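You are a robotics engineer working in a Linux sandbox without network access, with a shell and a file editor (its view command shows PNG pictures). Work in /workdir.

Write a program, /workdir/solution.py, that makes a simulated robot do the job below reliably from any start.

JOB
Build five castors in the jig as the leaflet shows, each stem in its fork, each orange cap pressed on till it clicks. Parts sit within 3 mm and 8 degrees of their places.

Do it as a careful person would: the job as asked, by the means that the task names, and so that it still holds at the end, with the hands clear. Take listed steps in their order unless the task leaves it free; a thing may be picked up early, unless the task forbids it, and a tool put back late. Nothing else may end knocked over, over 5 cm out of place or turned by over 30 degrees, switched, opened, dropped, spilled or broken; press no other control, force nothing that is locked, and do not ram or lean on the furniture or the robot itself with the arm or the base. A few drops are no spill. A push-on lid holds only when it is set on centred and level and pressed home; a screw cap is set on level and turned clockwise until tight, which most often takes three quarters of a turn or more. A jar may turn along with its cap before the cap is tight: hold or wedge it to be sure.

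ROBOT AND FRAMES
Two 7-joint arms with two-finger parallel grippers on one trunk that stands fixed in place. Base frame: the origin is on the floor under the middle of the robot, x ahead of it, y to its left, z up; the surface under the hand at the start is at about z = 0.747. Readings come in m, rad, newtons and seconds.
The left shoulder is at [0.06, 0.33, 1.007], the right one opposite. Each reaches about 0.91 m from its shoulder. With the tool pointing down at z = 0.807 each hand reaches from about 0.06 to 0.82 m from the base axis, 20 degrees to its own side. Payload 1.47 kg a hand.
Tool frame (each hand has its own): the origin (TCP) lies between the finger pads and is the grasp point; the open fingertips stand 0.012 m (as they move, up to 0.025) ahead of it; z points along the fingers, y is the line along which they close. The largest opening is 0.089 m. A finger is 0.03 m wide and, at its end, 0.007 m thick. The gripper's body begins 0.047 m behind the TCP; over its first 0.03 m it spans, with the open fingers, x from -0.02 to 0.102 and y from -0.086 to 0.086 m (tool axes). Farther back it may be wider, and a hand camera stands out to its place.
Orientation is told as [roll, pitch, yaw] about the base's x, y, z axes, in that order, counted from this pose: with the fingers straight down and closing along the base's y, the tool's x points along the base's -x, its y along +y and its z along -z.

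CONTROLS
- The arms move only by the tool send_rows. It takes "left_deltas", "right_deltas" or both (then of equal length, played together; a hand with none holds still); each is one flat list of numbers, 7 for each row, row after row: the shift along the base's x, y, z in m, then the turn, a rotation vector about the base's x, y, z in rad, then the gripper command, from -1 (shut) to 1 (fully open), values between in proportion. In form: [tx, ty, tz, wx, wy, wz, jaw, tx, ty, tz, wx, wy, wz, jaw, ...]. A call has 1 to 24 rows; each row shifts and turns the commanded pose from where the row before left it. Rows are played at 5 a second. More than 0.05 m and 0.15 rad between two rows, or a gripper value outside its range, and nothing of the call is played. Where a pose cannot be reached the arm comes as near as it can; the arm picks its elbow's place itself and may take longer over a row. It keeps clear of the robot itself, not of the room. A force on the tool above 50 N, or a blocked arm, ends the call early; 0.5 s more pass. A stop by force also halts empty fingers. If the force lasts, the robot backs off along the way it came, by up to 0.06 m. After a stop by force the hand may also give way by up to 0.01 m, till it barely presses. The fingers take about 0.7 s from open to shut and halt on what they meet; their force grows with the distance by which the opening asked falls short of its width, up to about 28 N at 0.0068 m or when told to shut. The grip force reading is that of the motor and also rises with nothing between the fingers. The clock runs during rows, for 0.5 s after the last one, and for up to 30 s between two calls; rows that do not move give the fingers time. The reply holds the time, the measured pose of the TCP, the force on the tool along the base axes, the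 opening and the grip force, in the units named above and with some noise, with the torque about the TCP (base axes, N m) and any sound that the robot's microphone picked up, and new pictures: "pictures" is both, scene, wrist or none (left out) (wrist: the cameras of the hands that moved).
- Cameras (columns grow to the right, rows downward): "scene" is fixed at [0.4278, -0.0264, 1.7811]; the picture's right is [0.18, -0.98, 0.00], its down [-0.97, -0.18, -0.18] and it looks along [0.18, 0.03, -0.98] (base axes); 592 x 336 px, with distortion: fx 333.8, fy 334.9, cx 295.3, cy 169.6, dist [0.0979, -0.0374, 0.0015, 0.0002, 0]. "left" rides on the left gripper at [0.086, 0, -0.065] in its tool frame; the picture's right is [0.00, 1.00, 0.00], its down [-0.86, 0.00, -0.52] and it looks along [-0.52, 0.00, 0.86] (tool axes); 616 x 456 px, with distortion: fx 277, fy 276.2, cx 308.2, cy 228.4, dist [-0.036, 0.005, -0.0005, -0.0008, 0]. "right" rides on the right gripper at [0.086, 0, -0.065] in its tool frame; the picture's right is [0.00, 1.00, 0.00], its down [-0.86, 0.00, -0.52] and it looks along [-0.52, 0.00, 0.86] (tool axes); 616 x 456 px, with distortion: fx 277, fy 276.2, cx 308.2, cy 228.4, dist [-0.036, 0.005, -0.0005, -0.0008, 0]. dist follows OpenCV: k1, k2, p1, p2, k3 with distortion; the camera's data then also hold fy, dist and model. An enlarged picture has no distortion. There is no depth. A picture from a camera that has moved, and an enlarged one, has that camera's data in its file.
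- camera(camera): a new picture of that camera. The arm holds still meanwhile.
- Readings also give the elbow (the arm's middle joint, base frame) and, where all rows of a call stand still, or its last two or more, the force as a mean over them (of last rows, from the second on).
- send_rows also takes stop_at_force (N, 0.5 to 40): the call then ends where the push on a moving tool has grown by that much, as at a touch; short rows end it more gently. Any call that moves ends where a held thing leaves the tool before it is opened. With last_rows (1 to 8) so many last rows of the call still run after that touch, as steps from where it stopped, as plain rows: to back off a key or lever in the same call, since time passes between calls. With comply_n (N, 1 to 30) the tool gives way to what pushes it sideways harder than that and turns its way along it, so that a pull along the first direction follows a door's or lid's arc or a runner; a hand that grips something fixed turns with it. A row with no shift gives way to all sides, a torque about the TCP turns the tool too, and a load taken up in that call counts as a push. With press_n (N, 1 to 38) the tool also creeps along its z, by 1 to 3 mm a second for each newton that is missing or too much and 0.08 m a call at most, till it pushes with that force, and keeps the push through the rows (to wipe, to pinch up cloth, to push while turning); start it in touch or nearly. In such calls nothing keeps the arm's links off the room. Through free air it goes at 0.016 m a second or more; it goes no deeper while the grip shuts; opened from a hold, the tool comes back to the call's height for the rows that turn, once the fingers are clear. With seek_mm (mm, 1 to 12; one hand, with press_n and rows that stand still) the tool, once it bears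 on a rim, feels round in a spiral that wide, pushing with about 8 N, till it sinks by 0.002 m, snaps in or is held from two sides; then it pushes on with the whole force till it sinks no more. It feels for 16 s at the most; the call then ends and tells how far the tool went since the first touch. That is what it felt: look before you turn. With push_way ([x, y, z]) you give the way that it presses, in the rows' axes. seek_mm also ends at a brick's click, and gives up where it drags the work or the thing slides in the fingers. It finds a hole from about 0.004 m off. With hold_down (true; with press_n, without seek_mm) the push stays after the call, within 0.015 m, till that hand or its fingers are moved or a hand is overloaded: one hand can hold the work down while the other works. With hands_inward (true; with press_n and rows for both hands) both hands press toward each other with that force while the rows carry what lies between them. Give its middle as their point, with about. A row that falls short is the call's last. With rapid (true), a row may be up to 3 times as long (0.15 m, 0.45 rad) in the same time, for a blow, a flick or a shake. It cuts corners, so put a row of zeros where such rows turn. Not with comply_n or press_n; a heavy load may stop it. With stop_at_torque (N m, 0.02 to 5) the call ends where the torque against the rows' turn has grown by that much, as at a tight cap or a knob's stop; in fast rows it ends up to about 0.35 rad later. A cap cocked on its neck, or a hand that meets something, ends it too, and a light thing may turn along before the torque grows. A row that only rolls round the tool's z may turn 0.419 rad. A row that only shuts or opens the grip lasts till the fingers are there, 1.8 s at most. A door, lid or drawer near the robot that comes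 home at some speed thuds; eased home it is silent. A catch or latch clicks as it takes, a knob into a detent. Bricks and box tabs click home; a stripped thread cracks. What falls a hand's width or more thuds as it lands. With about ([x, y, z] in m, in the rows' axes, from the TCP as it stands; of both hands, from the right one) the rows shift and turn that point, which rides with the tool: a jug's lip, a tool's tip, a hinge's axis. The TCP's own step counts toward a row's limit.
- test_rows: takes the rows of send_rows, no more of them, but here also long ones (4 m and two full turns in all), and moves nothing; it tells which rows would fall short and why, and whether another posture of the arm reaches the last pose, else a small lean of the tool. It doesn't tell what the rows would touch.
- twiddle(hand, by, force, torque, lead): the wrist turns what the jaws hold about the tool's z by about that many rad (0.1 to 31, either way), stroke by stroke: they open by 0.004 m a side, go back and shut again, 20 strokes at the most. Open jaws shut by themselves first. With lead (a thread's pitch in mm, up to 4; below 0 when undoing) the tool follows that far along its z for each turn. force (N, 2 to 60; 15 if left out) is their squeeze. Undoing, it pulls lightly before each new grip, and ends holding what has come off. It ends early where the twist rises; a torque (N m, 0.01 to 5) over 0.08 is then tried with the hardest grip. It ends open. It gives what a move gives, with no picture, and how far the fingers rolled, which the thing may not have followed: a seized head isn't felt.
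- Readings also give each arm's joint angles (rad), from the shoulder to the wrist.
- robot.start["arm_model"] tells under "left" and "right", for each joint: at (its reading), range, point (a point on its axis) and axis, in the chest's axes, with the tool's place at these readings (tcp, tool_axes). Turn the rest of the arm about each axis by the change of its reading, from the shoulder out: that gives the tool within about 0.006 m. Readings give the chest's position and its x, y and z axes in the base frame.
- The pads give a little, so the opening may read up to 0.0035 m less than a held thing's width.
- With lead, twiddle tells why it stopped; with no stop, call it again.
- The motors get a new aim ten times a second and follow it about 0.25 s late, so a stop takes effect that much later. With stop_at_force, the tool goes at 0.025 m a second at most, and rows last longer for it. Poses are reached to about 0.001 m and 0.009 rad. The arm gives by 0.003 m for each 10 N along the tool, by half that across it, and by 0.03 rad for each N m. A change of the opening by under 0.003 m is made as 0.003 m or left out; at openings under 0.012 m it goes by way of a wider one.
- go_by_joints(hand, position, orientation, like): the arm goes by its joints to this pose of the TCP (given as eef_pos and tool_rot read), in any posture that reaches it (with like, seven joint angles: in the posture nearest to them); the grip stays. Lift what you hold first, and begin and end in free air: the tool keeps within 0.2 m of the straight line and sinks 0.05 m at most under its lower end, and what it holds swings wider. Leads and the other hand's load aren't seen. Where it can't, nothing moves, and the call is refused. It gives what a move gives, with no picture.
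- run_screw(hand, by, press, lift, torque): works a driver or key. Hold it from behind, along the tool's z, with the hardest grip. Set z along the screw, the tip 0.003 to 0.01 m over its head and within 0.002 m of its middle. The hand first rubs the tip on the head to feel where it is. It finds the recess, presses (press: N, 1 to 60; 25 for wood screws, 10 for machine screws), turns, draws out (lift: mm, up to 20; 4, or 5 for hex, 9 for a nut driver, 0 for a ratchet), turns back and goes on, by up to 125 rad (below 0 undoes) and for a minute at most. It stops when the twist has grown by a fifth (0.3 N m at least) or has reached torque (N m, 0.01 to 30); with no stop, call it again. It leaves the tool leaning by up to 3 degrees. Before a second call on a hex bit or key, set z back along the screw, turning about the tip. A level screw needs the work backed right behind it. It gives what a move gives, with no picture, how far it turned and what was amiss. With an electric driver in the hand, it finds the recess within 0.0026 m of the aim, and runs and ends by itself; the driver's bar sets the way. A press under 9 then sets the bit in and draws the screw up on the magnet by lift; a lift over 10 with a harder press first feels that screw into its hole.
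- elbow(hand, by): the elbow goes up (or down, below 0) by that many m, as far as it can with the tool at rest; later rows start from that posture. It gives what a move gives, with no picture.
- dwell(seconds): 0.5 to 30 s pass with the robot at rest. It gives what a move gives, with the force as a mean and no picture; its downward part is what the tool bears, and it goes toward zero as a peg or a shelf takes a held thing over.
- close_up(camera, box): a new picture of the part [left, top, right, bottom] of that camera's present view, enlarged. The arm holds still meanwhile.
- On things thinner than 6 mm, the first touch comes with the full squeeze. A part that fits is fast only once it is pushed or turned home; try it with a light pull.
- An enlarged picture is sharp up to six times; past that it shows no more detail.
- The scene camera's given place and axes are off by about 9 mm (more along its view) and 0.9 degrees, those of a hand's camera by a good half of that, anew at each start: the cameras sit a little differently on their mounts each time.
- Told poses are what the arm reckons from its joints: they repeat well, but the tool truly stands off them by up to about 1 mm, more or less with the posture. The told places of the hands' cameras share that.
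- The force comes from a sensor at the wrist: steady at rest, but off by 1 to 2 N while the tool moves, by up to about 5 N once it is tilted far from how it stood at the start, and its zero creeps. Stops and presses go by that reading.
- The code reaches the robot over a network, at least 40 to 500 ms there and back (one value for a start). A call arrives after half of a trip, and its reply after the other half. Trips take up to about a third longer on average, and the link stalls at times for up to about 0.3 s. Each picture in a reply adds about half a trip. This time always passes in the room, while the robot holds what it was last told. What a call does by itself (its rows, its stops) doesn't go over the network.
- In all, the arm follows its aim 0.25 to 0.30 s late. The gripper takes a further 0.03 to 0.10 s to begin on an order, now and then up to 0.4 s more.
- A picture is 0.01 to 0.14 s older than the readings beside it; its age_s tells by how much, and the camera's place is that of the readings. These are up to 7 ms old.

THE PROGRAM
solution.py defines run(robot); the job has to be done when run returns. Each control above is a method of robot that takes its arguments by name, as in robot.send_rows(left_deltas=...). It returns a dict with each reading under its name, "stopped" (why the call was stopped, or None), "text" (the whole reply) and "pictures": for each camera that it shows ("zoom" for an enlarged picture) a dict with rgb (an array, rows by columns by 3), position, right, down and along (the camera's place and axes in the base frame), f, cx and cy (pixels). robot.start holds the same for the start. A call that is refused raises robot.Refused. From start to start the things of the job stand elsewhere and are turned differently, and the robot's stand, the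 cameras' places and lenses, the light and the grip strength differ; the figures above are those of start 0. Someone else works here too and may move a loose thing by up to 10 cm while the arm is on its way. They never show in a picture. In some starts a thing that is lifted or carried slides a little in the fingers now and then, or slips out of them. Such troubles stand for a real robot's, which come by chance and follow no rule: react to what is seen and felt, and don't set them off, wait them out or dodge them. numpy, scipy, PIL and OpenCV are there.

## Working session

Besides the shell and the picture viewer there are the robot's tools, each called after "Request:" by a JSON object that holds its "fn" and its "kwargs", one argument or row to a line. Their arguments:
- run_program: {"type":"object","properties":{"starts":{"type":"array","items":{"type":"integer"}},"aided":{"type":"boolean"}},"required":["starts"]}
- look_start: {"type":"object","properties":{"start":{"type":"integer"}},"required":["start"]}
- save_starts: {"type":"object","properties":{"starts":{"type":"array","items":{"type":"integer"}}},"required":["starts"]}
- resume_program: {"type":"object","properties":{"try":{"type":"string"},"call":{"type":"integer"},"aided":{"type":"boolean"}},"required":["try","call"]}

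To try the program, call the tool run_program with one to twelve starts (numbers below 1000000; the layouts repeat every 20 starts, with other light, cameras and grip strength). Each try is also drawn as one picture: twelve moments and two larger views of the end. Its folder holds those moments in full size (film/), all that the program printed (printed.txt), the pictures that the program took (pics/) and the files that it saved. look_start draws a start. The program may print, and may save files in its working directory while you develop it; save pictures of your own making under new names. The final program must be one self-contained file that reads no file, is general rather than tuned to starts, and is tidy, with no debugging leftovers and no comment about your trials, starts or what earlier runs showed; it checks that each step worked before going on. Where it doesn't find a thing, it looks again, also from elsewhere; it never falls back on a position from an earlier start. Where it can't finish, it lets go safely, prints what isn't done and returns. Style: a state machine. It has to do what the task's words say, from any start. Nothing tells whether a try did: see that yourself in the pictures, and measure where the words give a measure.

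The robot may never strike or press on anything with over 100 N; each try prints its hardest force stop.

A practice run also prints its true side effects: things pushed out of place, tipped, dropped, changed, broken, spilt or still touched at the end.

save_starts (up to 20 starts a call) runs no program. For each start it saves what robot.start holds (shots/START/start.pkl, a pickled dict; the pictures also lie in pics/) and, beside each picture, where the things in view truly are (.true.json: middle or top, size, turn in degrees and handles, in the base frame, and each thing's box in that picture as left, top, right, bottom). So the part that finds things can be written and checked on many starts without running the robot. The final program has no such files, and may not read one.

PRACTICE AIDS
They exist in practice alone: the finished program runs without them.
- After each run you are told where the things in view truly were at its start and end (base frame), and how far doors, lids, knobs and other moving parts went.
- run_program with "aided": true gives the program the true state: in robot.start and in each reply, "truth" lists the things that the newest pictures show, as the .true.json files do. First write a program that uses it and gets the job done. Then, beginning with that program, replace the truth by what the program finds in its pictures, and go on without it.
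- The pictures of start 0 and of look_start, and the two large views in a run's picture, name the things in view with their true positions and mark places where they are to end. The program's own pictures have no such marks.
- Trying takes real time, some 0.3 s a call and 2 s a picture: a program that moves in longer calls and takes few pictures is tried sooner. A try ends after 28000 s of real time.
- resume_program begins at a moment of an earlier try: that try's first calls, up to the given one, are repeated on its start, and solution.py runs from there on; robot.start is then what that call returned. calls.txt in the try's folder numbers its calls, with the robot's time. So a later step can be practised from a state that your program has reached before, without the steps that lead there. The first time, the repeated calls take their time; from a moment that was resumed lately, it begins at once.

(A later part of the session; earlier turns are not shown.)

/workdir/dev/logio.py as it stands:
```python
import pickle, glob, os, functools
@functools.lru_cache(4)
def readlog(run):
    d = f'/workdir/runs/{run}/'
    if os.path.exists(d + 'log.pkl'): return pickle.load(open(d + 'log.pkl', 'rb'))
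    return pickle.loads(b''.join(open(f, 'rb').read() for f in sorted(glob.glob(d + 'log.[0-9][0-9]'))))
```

Request:
{"fn": "run_program", "kwargs": {
  "starts": [76,77,78,79,80,81,82,83,84,85]
}}

```text
start 76: the program ran to its end; ended at 1020 s after 494 calls; force stops 0; side effects: none; picture: runs/028_start76/film.png
truly, at the start (base frame, m): axle wheel middle [0.505, 0.163, 0.777], turned -96.0 degrees; castor body middle [0.496, -0.218, 0.767], turned -180.0 degrees; plain wheel middle [0.508, 0.237, 0.756], turned -88.0 degrees; axle wheel middle [0.577, 0.171, 0.777], turned -89.0 degrees; castor body middle [0.576, -0.218, 0.767], turned -180.0 degrees; plain wheel middle [0.575, 0.243, 0.756], turned -90.0 degrees; axle wheel middle [0.652, 0.176, 0.777], turned -93.0 degrees; castor body middle [0.656, -0.218, 0.767], turned -180.0 degrees; plain wheel middle [0.65, 0.247, 0.756], turned -91.0 degrees; axle wheel middle [0.733, 0.17, 0.777], turned -94.0 degrees; castor body middle [0.736, -0.218, 0.767], turned -180.0 degrees; plain wheel middle [0.723, 0.25, 0.756], turned -92.0 degrees; axle wheel middle [0.803, 0.176, 0.777], turned -88.0 degrees; castor body middle [0.816, -0.218, 0.767], turned -180.0 degrees; plain wheel middle [0.799, 0.245, 0.756], turned -96.0 degrees; axle cap middle [0.536, -0.288, 0.753], turned -85.0 degrees
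truly, at the end (base frame, m): axle wheel middle [0.505, -0.104, 0.781], turned -117.0 degrees; castor body middle [0.525, 0.067, 0.777], turned -91.0 degrees; plain wheel middle [0.506, -0.105, 0.794], turned -72.0 degrees; axle wheel middle [0.61, -0.062, 0.781], turned -110.0 degrees; castor body middle [0.63, 0.024, 0.777], turned -90.0 degrees; plain wheel middle [0.611, -0.062, 0.794], turned -67.0 degrees; axle wheel middle [0.505, -0.019, 0.781], turned -115.0 degrees; castor body middle [0.526, -0.018, 0.777], turned -90.0 degrees; plain wheel middle [0.505, -0.02, 0.794], turned -90.0 degrees; axle wheel middle [0.609, 0.023, 0.781], turned -105.0 degrees; castor body middle [0.631, -0.061, 0.777], turned -90.0 degrees; plain wheel middle [0.609, 0.022, 0.794], turned -93.0 degrees; axle wheel middle [0.505, 0.066, 0.781], turned -90.0 degrees; castor body middle [0.526, -0.103, 0.777], turned -90.0 degrees; plain wheel middle [0.505, 0.066, 0.794], turned -91.0 degrees; axle cap middle [0.505, 0.066, 0.808], turned -48.0 degrees
plain wheel: it is not between the fingers

start 77: the program ran to its end; ended at 1325 s after 569 calls; force stops 0; side effects: none; picture: runs/028_start77/film.png
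truly, at the start (base frame, m): axle wheel middle [0.486, 0.16, 0.777], turned -91.0 degrees; castor body middle [0.496, -0.218, 0.767], turned -180.0 degrees; plain wheel middle [0.5, 0.249, 0.756], turned -83.0 degrees; axle wheel middle [0.585, 0.167, 0.777], turned -93.0 degrees; castor body middle [0.576, -0.218, 0.767], turned -180.0 degrees; plain wheel middle [0.572, 0.248, 0.756], turned -87.0 degrees; axle wheel middle [0.663, 0.165, 0.777], turned -89.0 degrees; castor body middle [0.656, -0.218, 0.767], turned -180.0 degrees; plain wheel middle [0.656, 0.237, 0.756], turned -85.0 degrees; axle wheel middle [0.74, 0.166, 0.777], turned -85.0 degrees; castor body middle [0.736, -0.218, 0.767], turned -180.0 degrees; plain wheel middle [0.733, 0.246, 0.756], turned -85.0 degrees; axle wheel middle [0.81, 0.159, 0.777], turned -88.0 degrees; castor body middle [0.816, -0.218, 0.767], turned -180.0 degrees; plain wheel middle [0.806, 0.241, 0.756], turned -87.0 degrees; axle cap middle [0.528, -0.301, 0.753], turned -98.0 degrees
truly, at the end (base frame, m): axle wheel middle [0.505, -0.105, 0.781], turned -107.0 degrees; castor body middle [0.526, 0.067, 0.777], turned -90.0 degrees; plain wheel middle [0.505, -0.105, 0.794], turned -77.0 degrees; axle wheel middle [0.61, -0.062, 0.781], turned -114.0 degrees; castor body middle [0.631, 0.024, 0.777], turned -90.0 degrees; plain wheel middle [0.611, -0.062, 0.794], turned -82.0 degrees; axle wheel middle [0.505, -0.02, 0.781], turned -102.0 degrees; castor body middle [0.526, -0.018, 0.777], turned -89.0 degrees; plain wheel middle [0.505, -0.019, 0.794], turned -87.0 degrees; axle wheel middle [0.61, 0.023, 0.781], turned -104.0 degrees; castor body middle [0.631, -0.06, 0.777], turned -90.0 degrees;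 plain wheel middle [0.61, 0.023, 0.794], turned -83.0 degrees; axle wheel middle [0.505, 0.066, 0.781], turned -96.0 degrees; castor body middle [0.526, -0.103, 0.777], turned -89.0 degrees; plain wheel middle [0.505, 0.066, 0.794], turned -66.0 degrees; axle cap middle [0.505, 0.066, 0.808], turned -61.0 degrees
body: it slipped out of the fingers
body: laid down, to be taken anew
body: it slipped out of the fingers

start 78: the program ran to its end; ended at 1238 s after 493 calls; force stops 0; side effects: none; picture: runs/028_start78/film.png
truly, at the start (base frame, m): axle wheel middle [0.503, 0.164, 0.777], turned -86.0 degrees; castor body middle [0.496, -0.218, 0.767], turned -180.0 degrees; plain wheel middle [0.484, 0.243, 0.756], turned -89.0 degrees; axle wheel middle [0.586, 0.165, 0.777], turned -89.0 degrees; castor body middle [0.576, -0.218, 0.767], turned -180.0 degrees; plain wheel middle [0.577, 0.249, 0.756], turned -86.0 degrees; axle wheel middle [0.656, 0.161, 0.777], turned -85.0 degrees; castor body middle [0.656, -0.218, 0.767], turned -180.0 degrees; plain wheel middle [0.65, 0.245, 0.756], turned -89.0 degrees; axle wheel middle [0.727, 0.167, 0.777], turned -85.0 degrees; castor body middle [0.736, -0.218, 0.767], turned -180.0 degrees; plain wheel middle [0.728, 0.25, 0.756], turned -90.0 degrees; axle wheel middle [0.808, 0.178, 0.777], turned -91.0 degrees; castor body middle [0.816, -0.218, 0.767], turned -180.0 degrees; plain wheel middle [0.806, 0.25, 0.756], turned -86.0 degrees; axle cap middle [0.499, -0.295, 0.753], turned -76.0 degrees
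truly, at the end (base frame, m): axle wheel middle [0.505, -0.105, 0.781], turned -111.0 degrees; castor body middle [0.526, 0.067, 0.777], turned -90.0 degrees; plain wheel middle [0.505, -0.105, 0.794], turned -81.0 degrees; axle wheel middle [0.61, -0.062, 0.781], turned -95.0 degrees; castor body middle [0.631, 0.025, 0.777], turned -91.0 degrees; plain wheel middle [0.61, -0.062, 0.794], turned -86.0 degrees; axle wheel middle [0.505, -0.019, 0.781], turned -98.0 degrees; castor body middle [0.526, -0.018, 0.777], turned -91.0 degrees; plain wheel middle [0.505, -0.019, 0.794], turned -93.0 degrees; axle wheel middle [0.61, 0.023, 0.781], turned -100.0 degrees; castor body middle [0.631, -0.06, 0.777], turned -91.0 degrees; plain wheel middle [0.611, 0.023, 0.794], turned -90.0 degrees; axle wheel middle [0.505, 0.066, 0.781], turned -101.0 degrees; castor body middle [0.525, -0.104, 0.777], turned -90.0 degrees; plain wheel middle [0.506, 0.065, 0.794], turned -73.0 degrees; axle cap middle [0.505, 0.066, 0.808], turned -38.0 degrees

start 79: the program ran to its end; ended at 1410 s after 641 calls; force stops 0; side effects: none; picture: runs/028_start79/film.png
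truly, at the start (base frame, m): axle wheel middle [0.5, 0.162, 0.777], turned -103.0 degrees; castor body middle [0.496, -0.218, 0.767], turned -180.0 degrees; plain wheel middle [0.483, 0.233, 0.756], turned -89.0 degrees; axle wheel middle [0.575, 0.163, 0.777], turned -90.0 degrees; castor body middle [0.576, -0.218, 0.767], turned -180.0 degrees; plain wheel middle [0.586, 0.238, 0.756], turned -97.0 degrees; axle wheel middle [0.651, 0.157, 0.777], turned -95.0 degrees; castor body middle [0.656, -0.218, 0.767], turned -180.0 degrees; plain wheel middle [0.656, 0.245, 0.756], turned -94.0 degrees; axle wheel middle [0.72, 0.164, 0.777], turned -91.0 degrees; castor body middle [0.736, -0.218, 0.767], turned -180.0 degrees; plain wheel middle [0.739, 0.248, 0.756], turned -91.0 degrees; axle wheel middle [0.804, 0.155, 0.777], turned -89.0 degrees; castor body middle [0.816, -0.218, 0.767], turned -180.0 degrees; plain wheel middle [0.82, 0.239, 0.756], turned -94.0 degrees; axle cap middle [0.54, -0.292, 0.753], turned -96.0 degrees
truly, at the end (base frame, m): axle wheel middle [0.505, -0.105, 0.781], turned -125.0 degrees; castor body middle [0.526, 0.067, 0.777], turned -90.0 degrees; plain wheel middle [0.505, -0.105, 0.794], turned -82.0 degrees; axle wheel middle [0.611, -0.062, 0.781], turned -104.0 degrees; castor body middle [0.63, 0.024, 0.777], turned -90.0 degrees; plain wheel middle [0.611, -0.062, 0.794], turned -90.0 degrees; axle wheel middle [0.505, -0.019, 0.781], turned -118.0 degrees; castor body middle [0.526, -0.018, 0.777], turned -90.0 degrees; plain wheel middle [0.506, -0.019, 0.794], turned -95.0 degrees; axle wheel middle [0.61, 0.023, 0.781], turned -106.0 degrees; castor body middle [0.631, -0.061, 0.777], turned -90.0 degrees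; plain wheel middle [0.611, 0.023, 0.794], turned -90.0 degrees; axle wheel middle [0.505, 0.066, 0.781], turned -100.0 degrees; castor body middle [0.525, -0.104, 0.777], turned -89.0 degrees; plain wheel middle [0.505, 0.066, 0.794], turned -71.0 degrees; axle cap middle [0.505, -0.105, 0.808], turned -89.0 degrees
axle wheel: it is not where it was
body: it slipped out of the fingers
cap: it slipped out of the fingers
cap: laid down, to be taken anew
cap: laid down, to be taken anew

start 80: the program ran to its end; ended at 1121 s after 506 calls; force stops 0; side effects: none; picture: runs/028_start80/film.png
truly, at the start (base frame, m): axle wheel middle [0.5, 0.17, 0.777], turned -88.0 degrees; castor body middle [0.496, -0.218, 0.767], turned -180.0 degrees; plain wheel middle [0.501, 0.245, 0.756], turned -96.0 degrees; axle wheel middle [0.58, 0.159, 0.777], turned -102.0 degrees; castor body middle [0.576, -0.218, 0.767], turned -180.0 degrees; plain wheel middle [0.575, 0.243, 0.756], turned -90.0 degrees; axle wheel middle [0.66, 0.175, 0.777], turned -88.0 degrees; castor body middle [0.656, -0.218, 0.767], turned -180.0 degrees; plain wheel middle [0.654, 0.246, 0.756], turned -93.0 degrees; axle wheel middle [0.735, 0.163, 0.777], turned -90.0 degrees; castor body middle [0.736, -0.218, 0.767], turned -180.0 degrees; plain wheel middle [0.727, 0.248, 0.756], turned -84.0 degrees; axle wheel middle [0.815, 0.163, 0.777], turned -90.0 degrees; castor body middle [0.816, -0.218, 0.767], turned -180.0 degrees; plain wheel middle [0.802, 0.243, 0.756], turned -91.0 degrees; axle cap middle [0.515, -0.302, 0.753], turned -94.0 degrees
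truly, at the end (base frame, m): axle wheel middle [0.506, -0.105, 0.781], turned -109.0 degrees; castor body middle [0.526, 0.067, 0.777], turned -90.0 degrees; plain wheel middle [0.506, -0.105, 0.794], turned -82.0 degrees; axle wheel middle [0.61, -0.062, 0.781], turned -118.0 degrees; castor body middle [0.631, 0.024, 0.777], turned -91.0 degrees; plain wheel middle [0.61, -0.062, 0.794], turned -91.0 degrees; axle wheel middle [0.506, -0.02, 0.781], turned -102.0 degrees; castor body middle [0.526, -0.018, 0.777], turned -90.0 degrees; plain wheel middle [0.506, -0.02, 0.794], turned -94.0 degrees; axle wheel middle [0.61, 0.023, 0.781], turned -105.0 degrees; castor body middle [0.631, -0.061, 0.777], turned -90.0 degrees; plain wheel middle [0.611, 0.023, 0.794], turned -84.0 degrees; axle wheel middle [0.505, 0.066, 0.781], turned -98.0 degrees; castor body middle [0.526, -0.104, 0.777], turned -91.0 degrees; plain wheel middle [0.506, 0.065, 0.794], turned -84.0 degrees; axle cap middle [0.61, 0.023, 0.808], turned -59.0 degrees
cap: it is not between the fingers

start 81: the program ran to its end; ended at 1065 s after 483 calls; force stops 0; side effects: none; picture: runs/028_start81/film.png
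truly, at the start (base frame, m): axle wheel middle [0.489, 0.158, 0.777], turned -90.0 degrees; castor body middle [0.496, -0.218, 0.767], turned 180.0 degrees; plain wheel middle [0.492, 0.234, 0.756], turned -86.0 degrees; axle wheel middle [0.566, 0.164, 0.777], turned -82.0 degrees; castor body middle [0.576, -0.218, 0.767], turned 180.0 degrees; plain wheel middle [0.564, 0.251, 0.756], turned -89.0 degrees; axle wheel middle [0.64, 0.175, 0.777], turned -85.0 degrees; castor body middle [0.656, -0.218, 0.767], turned 180.0 degrees; plain wheel middle [0.663, 0.25, 0.756], turned -92.0 degrees; axle wheel middle [0.739, 0.163, 0.777], turned -91.0 degrees; castor body middle [0.736, -0.218, 0.767], turned 180.0 degrees; plain wheel middle [0.745, 0.248, 0.756], turned -82.0 degrees; axle wheel middle [0.813, 0.164, 0.777], turned -85.0 degrees; castor body middle [0.816, -0.218, 0.767], turned 180.0 degrees; plain wheel middle [0.815, 0.243, 0.756], turned -90.0 degrees; axle cap middle [0.513, -0.292, 0.753], turned -92.0 degrees
truly, at the end (base frame, m): axle wheel middle [0.505, -0.104, 0.781], turned -112.0 degrees; castor body middle [0.525, 0.067, 0.777], turned -90.0 degrees; plain wheel middle [0.505, -0.105, 0.794], turned -72.0 degrees; axle wheel middle [0.61, -0.062, 0.781], turned -96.0 degrees; castor body middle [0.631, 0.024, 0.777], turned -90.0 degrees; plain wheel middle [0.61, -0.062, 0.794], turned -89.0 degrees; axle wheel middle [0.505, -0.02, 0.781], turned -109.0 degrees; castor body middle [0.525, -0.018, 0.777], turned -90.0 degrees; plain wheel middle [0.505, -0.02, 0.794], turned -92.0 degrees; axle wheel middle [0.61, 0.023, 0.781], turned -106.0 degrees; castor body middle [0.63, -0.061, 0.777], turned -90.0 degrees; plain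 wheel middle [0.61, 0.023, 0.794], turned -81.0 degrees; axle wheel middle [0.505, 0.065, 0.781], turned -96.0 degrees; castor body middle [0.526, -0.103, 0.777], turned -90.0 degrees; plain wheel middle [0.505, 0.065, 0.794], turned -84.0 degrees; axle cap middle [0.505, 0.065, 0.808], turned -54.0 degrees

start 82: the program ran to its end; ended at 1450 s after 594 calls; force stops 0; side effects: none; picture: runs/028_start82/film.png
truly, at the start (base frame, m): axle wheel middle [0.492, 0.17, 0.777], turned -87.0 degrees; castor body middle [0.496, -0.218, 0.767], turned -180.0 degrees; plain wheel middle [0.506, 0.252, 0.756], turned -97.0 degrees; axle wheel middle [0.564, 0.152, 0.777], turned -90.0 degrees; castor body middle [0.576, -0.218, 0.767], turned -180.0 degrees; plain wheel middle [0.583, 0.237, 0.756], turned -108.0 degrees; axle wheel middle [0.643, 0.16, 0.777], turned -78.0 degrees; castor body middle [0.656, -0.218, 0.767], turned -180.0 degrees; plain wheel middle [0.655, 0.243, 0.756], turned -90.0 degrees; axle wheel middle [0.739, 0.17, 0.777], turned -96.0 degrees; castor body middle [0.736, -0.218, 0.767], turned -180.0 degrees; plain wheel middle [0.725, 0.242, 0.756], turned -93.0 degrees; axle wheel middle [0.815, 0.163, 0.777], turned -90.0 degrees; castor body middle [0.816, -0.218, 0.767], turned -180.0 degrees; plain wheel middle [0.823, 0.252, 0.756], turned -90.0 degrees; axle cap middle [0.521, -0.304, 0.753], turned -97.0 degrees
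truly, at the end (base frame, m): axle wheel middle [0.505, -0.105, 0.781], turned -109.0 degrees; castor body middle [0.526, 0.067, 0.777], turned -91.0 degrees; plain wheel middle [0.505, -0.105, 0.794], turned -69.0 degrees; axle wheel middle [0.61, -0.062, 0.781], turned -107.0 degrees; castor body middle [0.63, 0.023, 0.777], turned -90.0 degrees; plain wheel middle [0.611, -0.062, 0.794], turned -101.0 degrees; axle wheel middle [0.505, -0.02, 0.781], turned -98.0 degrees; castor body middle [0.525, -0.019, 0.777], turned -90.0 degrees; plain wheel middle [0.505, -0.02, 0.794], turned -95.0 degrees; axle wheel middle [0.61, 0.022, 0.781], turned -108.0 degrees; castor body middle [0.631, -0.061, 0.777], turned -90.0 degrees; plain wheel middle [0.61, 0.022, 0.794], turned -94.0 degrees; axle wheel middle [0.505, 0.066, 0.781], turned -96.0 degrees; castor body middle [0.526, -0.104, 0.777], turned -89.0 degrees; plain wheel middle [0.505, 0.066, 0.794], turned -88.0 degrees; axle cap middle [0.505, 0.066, 0.808], turned -59.0 degrees
plain wheel: it slipped out of the fingers
plain wheel: it slipped out of the fingers
cap: it slipped out of the fingers
cap: laid down, to be taken anew

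start 83: the program ran to its end; ended at 1061 s after 471 calls; force stops 0; side effects: none; picture: runs/028_start83/film.png
truly, at the start (base frame, m): axle wheel middle [0.505, 0.162, 0.777], turned -97.0 degrees; castor body middle [0.496, -0.218, 0.767], turned 180.0 degrees; plain wheel middle [0.491, 0.245, 0.756], turned -83.0 degrees; axle wheel middle [0.584, 0.172, 0.777], turned -97.0 degrees; castor body middle [0.576, -0.218, 0.767], turned 180.0 degrees; plain wheel middle [0.579, 0.248, 0.756], turned -89.0 degrees; axle wheel middle [0.666, 0.165, 0.777], turned -82.0 degrees; castor body middle [0.656, -0.218, 0.767], turned 180.0 degrees; plain wheel middle [0.666, 0.246, 0.756], turned -92.0 degrees; axle wheel middle [0.74, 0.155, 0.777], turned -94.0 degrees; castor body middle [0.736, -0.218, 0.767], turned 180.0 degrees; plain wheel middle [0.737, 0.238, 0.756], turned -81.0 degrees; axle wheel middle [0.812, 0.172, 0.777], turned -92.0 degrees; castor body middle [0.816, -0.218, 0.767], turned 180.0 degrees; plain wheel middle [0.819, 0.251, 0.756], turned -95.0 degrees; axle cap middle [0.54, -0.303, 0.753], turned -89.0 degrees
truly, at the end (base frame, m): axle wheel middle [0.505, -0.105, 0.781], turned -119.0 degrees; castor body middle [0.525, 0.066, 0.777], turned -90.0 degrees; plain wheel middle [0.506, -0.105, 0.794], turned -76.0 degrees; axle wheel middle [0.611, -0.062, 0.781], turned -119.0 degrees; castor body middle [0.631, 0.024, 0.777], turned -90.0 degrees; plain wheel middle [0.61, -0.062, 0.794], turned -89.0 degrees; axle wheel middle [0.506, -0.02, 0.781], turned -105.0 degrees; castor body middle [0.526, -0.018, 0.777], turned -90.0 degrees; plain wheel middle [0.506, -0.02, 0.794], turned -93.0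 degrees; axle wheel middle [0.61, 0.023, 0.781], turned -109.0 degrees; castor body middle [0.631, -0.061, 0.777], turned -90.0 degrees; plain wheel middle [0.61, 0.023, 0.794], turned -81.0 degrees; axle wheel middle [0.505, 0.065, 0.781], turned -108.0 degrees; castor body middle [0.526, -0.104, 0.777], turned -90.0 degrees; plain wheel middle [0.505, 0.065, 0.794], turned -81.0 degrees; axle cap middle [0.505, 0.065, 0.808], turned -53.0 degrees

start 84: the program ran to its end; ended at 1805 s after 681 calls; force stops 0; side effects: none; picture: runs/028_start84/film.png
truly, at the start (base frame, m): axle wheel middle [0.505, 0.161, 0.777], turned -93.0 degrees; castor body middle [0.496, -0.218, 0.767], turned -180.0 degrees; plain wheel middle [0.487, 0.235, 0.756], turned -86.0 degrees; axle wheel middle [0.581, 0.163, 0.777], turned -88.0 degrees; castor body middle [0.576, -0.218, 0.767], turned -180.0 degrees; plain wheel middle [0.577, 0.237, 0.756], turned -87.0 degrees; axle wheel middle [0.65, 0.158, 0.777], turned -89.0 degrees; castor body middle [0.656, -0.218, 0.767], turned -180.0 degrees; plain wheel middle [0.661, 0.251, 0.756], turned -85.0 degrees; axle wheel middle [0.738, 0.158, 0.777], turned -86.0 degrees; castor body middle [0.736, -0.218, 0.767], turned -180.0 degrees; plain wheel middle [0.745, 0.24, 0.756], turned -103.0 degrees; axle wheel middle [0.815, 0.163, 0.777], turned -90.0 degrees; castor body middle [0.816, -0.218, 0.767], turned -180.0 degrees; plain wheel middle [0.82, 0.236, 0.756], turned -84.0 degrees; axle cap middle [0.497, -0.294, 0.753], turned -98.0 degrees
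truly, at the end (base frame, m): axle wheel middle [0.506, -0.105, 0.781], turned -115.0 degrees; castor body middle [0.526, 0.067, 0.777], turned -90.0 degrees; plain wheel middle [0.506, -0.105, 0.794], turned -78.0 degrees; axle wheel middle [0.611, -0.062, 0.781], turned -104.0 degrees; castor body middle [0.526, -0.104, 0.777], turned -90.0 degrees; plain wheel middle [0.611, -0.062, 0.794], turned -80.0 degrees; axle wheel middle [0.505, -0.02, 0.781], turned -112.0 degrees; castor body middle [0.63, 0.025, 0.777], turned -90.0 degrees; plain wheel middle [0.505, -0.02, 0.794], turned -85.0 degrees; axle wheel middle [0.61, 0.023, 0.781], turned -100.0 degrees; castor body middle [0.526, -0.018, 0.777], turned -90.0 degrees; plain wheel middle [0.61, 0.023, 0.794], turned -103.0 degrees; axle wheel middle [0.505, 0.066, 0.781], turned -98.0 degrees; castor body middle [0.631, -0.061, 0.777], turned -90.0 degrees; plain wheel middle [0.505, 0.065, 0.794], turned -62.0 degrees; axle cap middle [0.505, 0.066, 0.808], turned -60.0 degrees
body: it slipped out of the fingers
body: laid down, to be taken anew
cap: it slipped out of the fingers
Not done: castor 1 lacks its cap

start 85: the program ran to its end; ended at 1022 s after 488 calls; force stops 0; side effects: none; picture: runs/028_start85/film.png
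truly, at the start (base frame, m): axle wheel middle [0.496, 0.162, 0.777], turned -103.0 degrees; castor body middle [0.496, -0.218, 0.767], turned -180.0 degrees; plain wheel middle [0.488, 0.25, 0.756], turned -88.0 degrees; axle wheel middle [0.579, 0.17, 0.777], turned -112.0 degrees; castor body middle [0.576, -0.218, 0.767], turned -180.0 degrees; plain wheel middle [0.586, 0.254, 0.756], turned -91.0 degrees; axle wheel middle [0.654, 0.167, 0.777], turned -86.0 degrees; castor body middle [0.656, -0.218, 0.767], turned -180.0 degrees; plain wheel middle [0.655, 0.243, 0.756], turned -90.0 degrees; axle wheel middle [0.736, 0.157, 0.777], turned -90.0 degrees; castor body middle [0.736, -0.218, 0.767], turned -180.0 degrees; plain wheel middle [0.74, 0.243, 0.756], turned -97.0 degrees; axle wheel middle [0.807, 0.169, 0.777], turned -84.0 degrees; castor body middle [0.816, -0.218, 0.767], turned -180.0 degrees; plain wheel middle [0.815, 0.243, 0.756], turned -90.0 degrees; axle cap middle [0.528, -0.291, 0.753], turned -108.0 degrees
truly, at the end (base frame, m): axle wheel middle [0.505, -0.104, 0.781], turned -118.0 degrees; castor body middle [0.526, 0.067, 0.777], turned -91.0 degrees; plain wheel middle [0.505, -0.104, 0.794], turned -80.0 degrees; axle wheel middle [0.611, -0.062, 0.781], turned -136.0 degrees; castor body middle [0.63, 0.024, 0.777], turned -90.0 degrees; plain wheel middle [0.611, -0.062, 0.794], turned -92.0 degrees; axle wheel middle [0.505, -0.019, 0.781], turned -104.0 degrees; castor body middle [0.525, -0.019, 0.777], turned -91.0 degrees; plain wheel middle [0.505, -0.02, 0.794], turned -92.0 degrees; axle wheel middle [0.61, 0.023, 0.781], turned -104.0 degrees; castor body middle [0.631, -0.061, 0.777], turned -91.0 degrees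; plain wheel middle [0.61, 0.023, 0.794], turned -98.0 degrees; axle wheel middle [0.505, 0.066, 0.781], turned -96.0 degrees; castor body middle [0.526, -0.103, 0.777], turned -90.0 degrees; plain wheel middle [0.505, 0.066, 0.794], turned -79.0 degrees; axle cap middle [0.505, 0.066, 0.808], turned -70.0 degrees
```

View /workdir/runs/028_start84/film.png

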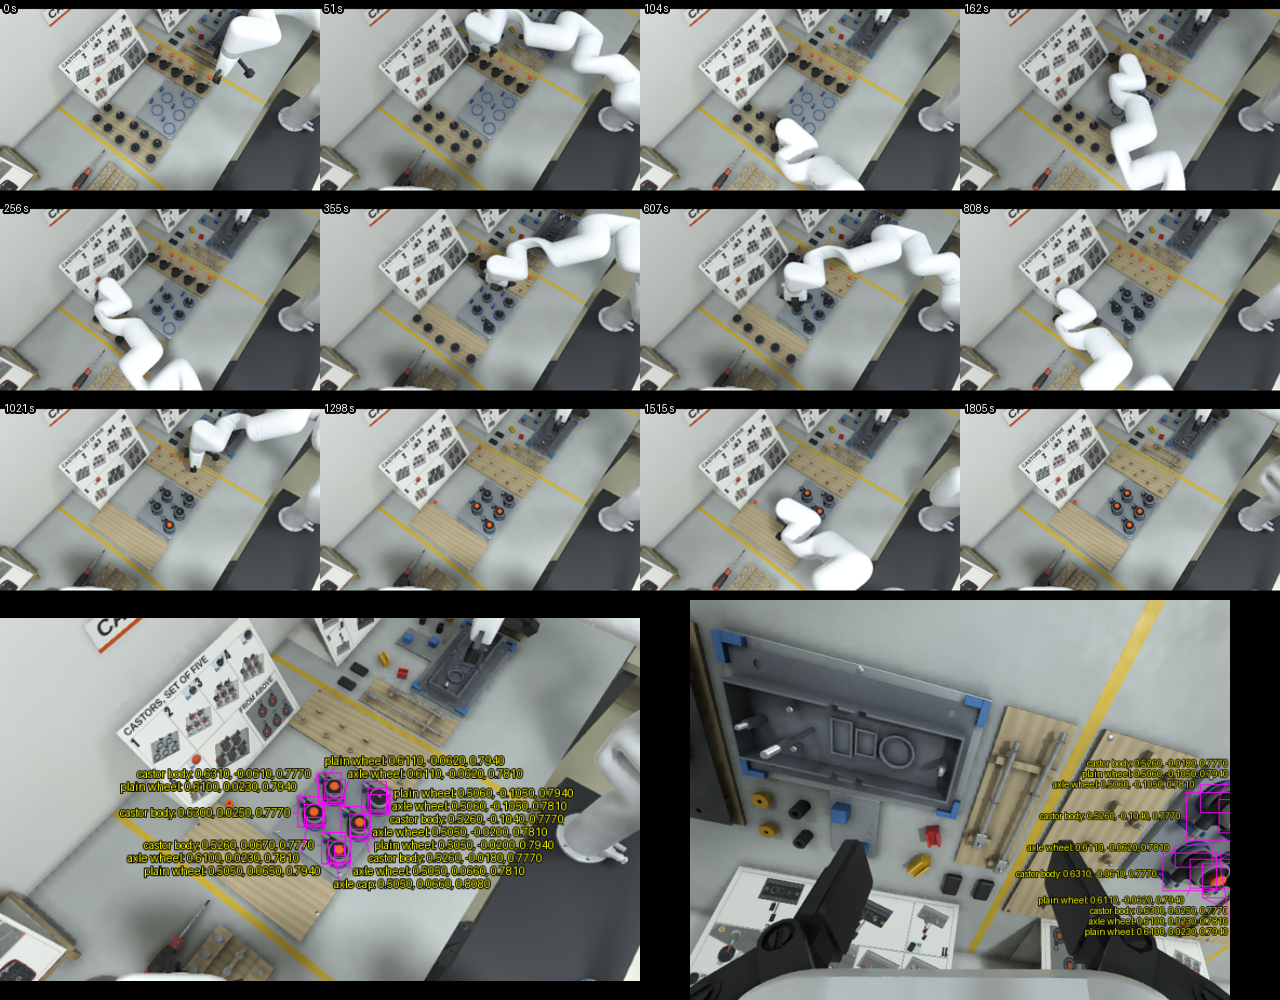

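```bash
cd /workdir; ls runs/028_start84; ls runs/028_start84/film; ls runs/028_start84/pics | wc -l; ls runs/028_start84/pics | tail -80 | grep png | tr '\n' ' '; tail -150 runs/028_start84/calls.txt | cut -c1-150 | head -60
```

```text
calls.txt
film
film.png
pics
printed.txt
solution.py
00_0s.png
01_51s.png
02_104s.png
03_162s.png
04_256s.png
05_355s.png
06_607s.png
07_808s.png
08_1021s.png
09_1298s.png
10_1515s.png
11_1805s.png
422
641_left.png 646_right.png 648_right.png 650_right.png 652_right.png 655_right.png 657_right.png 661_left.png 663_left.png 666_left.png 668_left.png 671_left.png 673_left.png 675_left.png 677_left.png 679_left.png 682_left.png 684_left.png 688_right.png 691_right.png 693_right.png 696_right.png 698_right.png 701_right.png 703_right.png 705_right.png 707_right.png 709_right.png 712_right.png 715_right.png 717_right.png 721_left.png 723_left.png 726_left.png 728_left.png 732_right.png 734_right.png 738_left.png 740_left.png 742_left.png 531 1250.8 s camera
532 1256.5 s send_rows
533 1257.8 s send_rows
534 1258.0 s camera
535 1293.8 s send_rows
536 1298.4 s send_rows
537 1302.3 s send_rows
538 1302.5 s camera
539 1304.4 s send_rows
540 1304.6 s camera
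541 1309.3 s send_rows
542 1310.5 s send_rows
543 1311.4 s send_rows
544 1312.6 s send_rows
545 1314.0 s send_rows
546 1314.9 s send_rows
547 1315.1 s close_up
548 1316.7 s send_rows
549 1320.6 s send_rows
550 1320.8 s close_up
551 1321.2 s camera
552 1323.2 s send_rows
553 1325.6 s send_rows
554 1326.7 s send_rows
555 1328.3 s send_rows
556 1328.5 s camera
557 1330.7 s send_rows
558 1331.9 s send_rows
559 1333.1 s send_rows
560 1336.3 s send_rows
561 1340.5 s send_rows
562 1344.1 s send_rows
563 1344.3 s camera
564 1355.2 s send_rows
565 1355.4 s camera
566 1358.9 s send_rows
567 1359.1 s camera
568 1364.8 s send_rows
569 1367.3 s send_rows
570 1367.5 s camera
571 1370.6 s send_rows
572 1370.8 s camera
573 1391.6 s send_rows
574 1397.2 s send_rows
575 1400.5 s send_rows
576 1400.8 s camera
577 1404.2 s send_rows
578 1404.5 s camera
579 1410.1 s send_rows
580 1411.7 s send_rows
581 1411.9 s camera
582 1416.3 s send_rows
583 1416.6 s camera
584 1436.8 s send_rows
585 1439.3 s send_rows
586 1443.7 s send_rows
587 1443.8 s camera
588 1448.6 s send_rows
589 1448.8 s camera
590 1456.2 s send_rows
```

```bash
cd /workdir; cat dev/jobat.py dev/util.py dev/rb3.py dev/e11.py; cat runs/028_start84/pics/641_left.json
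```

```text
import sys; sys.path.insert(0,'/workdir/dev')
from logio import readlog
from util import *
def jobat(run, n):
    L=readlog(run)
    class R: start=L[0][2]; Refused=Exception
    s=Job(R); ev=events(run)
    for e in ev:
        if e['jig']:
            a=[a for a in s.arms if a.hand==e['hand']][0]; a.mount=e['mount']; a.jig=Pose(*e['jig'])
    e=[e for e in ev if e['n']<=n][-1]
    s.arm=[a for a in s.arms if a.hand==e['hand']][0]; s.jig=s.arm.jig; s.built=e['built']
    for a in s.arms: a.jig=a.jig or s.jig; a.read(e['r'])
    s.loose=[Part(KN[k],Pose(p,R)) for k,p,R in e.get('loose',[])]; s.pegs=[Pose(*p) for p in e.get('pegs',[])]
    return s
import sys; sys.path.insert(0,'/workdir/dev')
from logio import readlog
import sys, pickle, glob, time
sys.path.insert(0,'/workdir/dev')
from mont import mont
for _f in sorted(glob.glob('/workdir/dev/p[0-9]_*.py')): exec(compile(open(_f).read(), _f, 'exec'))
np.set_printoptions(precision=4, suppress=True, linewidth=200)
def load(run):
    out = []
    for h, r in readlog(run):
        for c, p in (r.get('pictures') or {}).items():
            if r['t'] > 0: out.append((h, c, p, r))
    return out
def mkview(d, mount):
    h,c,p,r=d
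    v=View(p, Pose(np.array(r[h+'_eef_pos']), Rotation.from_euler('xyz', r[h+'_tool_rot']).as_matrix()@TOOL_DOWN), r[h+'_finger_gap'], mount); v.rgb=np.asarray(p['rgb']); v.r=r
    return v
def overlay(v, items, half=90, k=2, at=None, screens=()):
    c=v.project(items[0][1].p if at is None else at)
    M=np.array([[k,0,k*(half-c[0])],[0,k,k*(half-c[1])]],float)
    im=cv2.warpAffine((255*(v.rgb/255.)**0.7).astype(np.uint8),M,(int(2*half*k),int(2*half*k)),flags=cv2.INTER_CUBIC)
    for shape,pose in items:
        e=Edges(v,shape,pose,screens).snap(pose,2)
        for u,g in zip(v.project(pose(e.points)),e.found&(abs(e.offset)<1.2)):
            q=M@np.r_[u,1]; cv2.circle(im,(int(round(q[0])),int(round(q[1]))),1,(0,255,0) if g else (255,0,0),-1)
    return im
def load2(run):
    """list of dicts: n, hand, pic, tool, gap, truth, t"""
    out=[]; last=None; truth=None
    for n,(name,kw,r) in enumerate(readlog(run)):
        if 'left_eef_pos' in r: last=r
        truth=r.get('truth') or truth
        if n==0: continue
        for c,p in (r.get('pictures') or {}).items():
            h=kw.get('camera',c)
            if h=='scene': continue
            out.append(dict(n=n,hand=h,zoom=c=='zoom',pic=p,r=last,truth=truth))
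    return out
def mk(d,mount=np.zeros(6)):
    p=dict(d['pic']); p['rgb']=cv2.imdecode(p['rgb'],1); r=d['r']; h=d['hand']
    v=View(p,Pose(np.array(r[h+'_eef_pos']),axes_of(r[h+'_tool_rot'])),r[h+'_finger_gap'],mount); v.rgb=p['rgb']; return v
def events(run):
    """yield (state, next, note, d) with d the newest picture"""
    L=readlog(run); D={d['n']:d for d in load2(run)}; cur=None; out=[]; last=None; truth=None
    for n,(name,kw,r) in enumerate(L):
        cur=D.get(n,cur); truth=r.get('truth') or truth
        if 'left_eef_pos' in r: last=r
        for s,nx,note in r.get('notes',[]): out.append(dict(state=s,next=nx,n=n,d=cur,r=last,truth=truth,**note))
    return out
TN={'axle wheel':'axle wheel','body':'castor body','plain wheel':'plain wheel','cap':'axle cap'}
KN={k.name:k for k in LEAFLET}
def truepose(truth,kind,near):
    ts=[t for t in truth if t['name']==TN[kind]]
    if not ts: return None,None
    def P(t):
        Q=Pose.level(t['centre'],np.radians(t['yaw']+90))
        Q.p=Q({'axle wheel':[0,0,-0.0205],'body':[-0.0205,-0.0015,0]}.get(kind,[0,0,0])); return Q
    t=min(ts,key=lambda t:np.linalg.norm(P(t).p-near))
    return (P(t),t) if np.linalg.norm(P(t).p-near)<0.03 else (None,None)
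Kind.__repr__=lambda s:s.name
"""rb3.py run call file ['code']: solution.py that restores the state which that run had at the call"""
import sys, glob, numpy as np
sys.path.insert(0,'/workdir/dev')
from logio import readlog
L = readlog(sys.argv[1]); arms = {}; last = None
for n, (_, _, r) in enumerate(L[:int(sys.argv[2]) + 1]):
    for s, nx, note in r.get('notes', []):
        if note['jig']: arms[note['hand']] = (note['mount'], note['jig'])
        last = note; at = (n, s, nx)
print(at, last['built'], last['kind'], last['hand'])
def lit(x):
    if isinstance(x, np.ndarray): return 'np.array(%r)' % x.tolist()
    if isinstance(x, (list, tuple)): return '[' + ','.join(map(lit, x)) + ']'
    if isinstance(x, dict): return '{' + ','.join('%r:%s' % (k, lit(v)) for k, v in x.items()) + '}'
    return repr(x.item() if isinstance(x, np.generic) else x)
src = ''.join(open(f).read() for f in sorted(glob.glob('/workdir/dev/p[0-9]_*.py'))) + open('/workdir/dev/trace.py').read()
src += f'''
_A = {lit(arms)}
_N = {lit(last)}
KN = {{k.name: k for k in LEAFLET}}
def restore(robot):
    s = Job(robot)
    for a in s.arms: a.mount, a.jig = _A[a.hand][0], Pose(*_A[a.hand][1])
    s.arm = [a for a in s.arms if a.hand == _N['hand']][0]; s.jig = s.arm.jig; s.built = list(_N['built'])
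    s.loose = [Part(KN[k], Pose(p, R)) for k, p, R in _N['loose']]; s.pegs = [Pose(*p) for p in _N['pegs']]
    s.plan_search(s.arm.tool.p); s.seat = _N['seat']
    if _N['kind']: s.part = Part(KN[_N['kind']], Pose(*_N['pose']))
    if _N['hold']: s.hold = Grip(Pose(*_N['hold'][:2]), *_N['hold'][2:])
    if _N['held']:
        s.held = Pose(*_N['held']); s.arm.opening = 0; s.first_sight = Part(s.part.kind, s.held, 0.8)
    return s
def until(s, state, stop):
    while state is not State.DONE and not stop(state):
        state = getattr(s, state.name.lower())()
    return state
''' + (sys.argv[4] if len(sys.argv) > 4 else '') + '\n' + open('/workdir/dev/' + sys.argv[3]).read()
open('/workdir/solution.py', 'w').write(src + open('/workdir/dev/harness.py').read())
exec(open('/workdir/solution.py').read())
def run(robot):
    s = restore(robot); before = sum(s.built); state = START(s)
    until(s, state, lambda st: sum(s.built) > before + MORE or s.setbacks > 6)
    s.finish()
{"position": [0.515, 0.1996, 0.9206], "right": [0.9757, -0.2192, 0.0015], "down": [-0.1627, -0.7192, 0.6755], "along": [-0.1469, -0.6593, -0.7374], "f": 277.0, "cx": 308.2, "cy": 228.4, "fy": 276.2, "dist": [-0.036, 0.005, -0.0005, -0.0008, 0], "model": "radial", "age_s": 0.102}
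```

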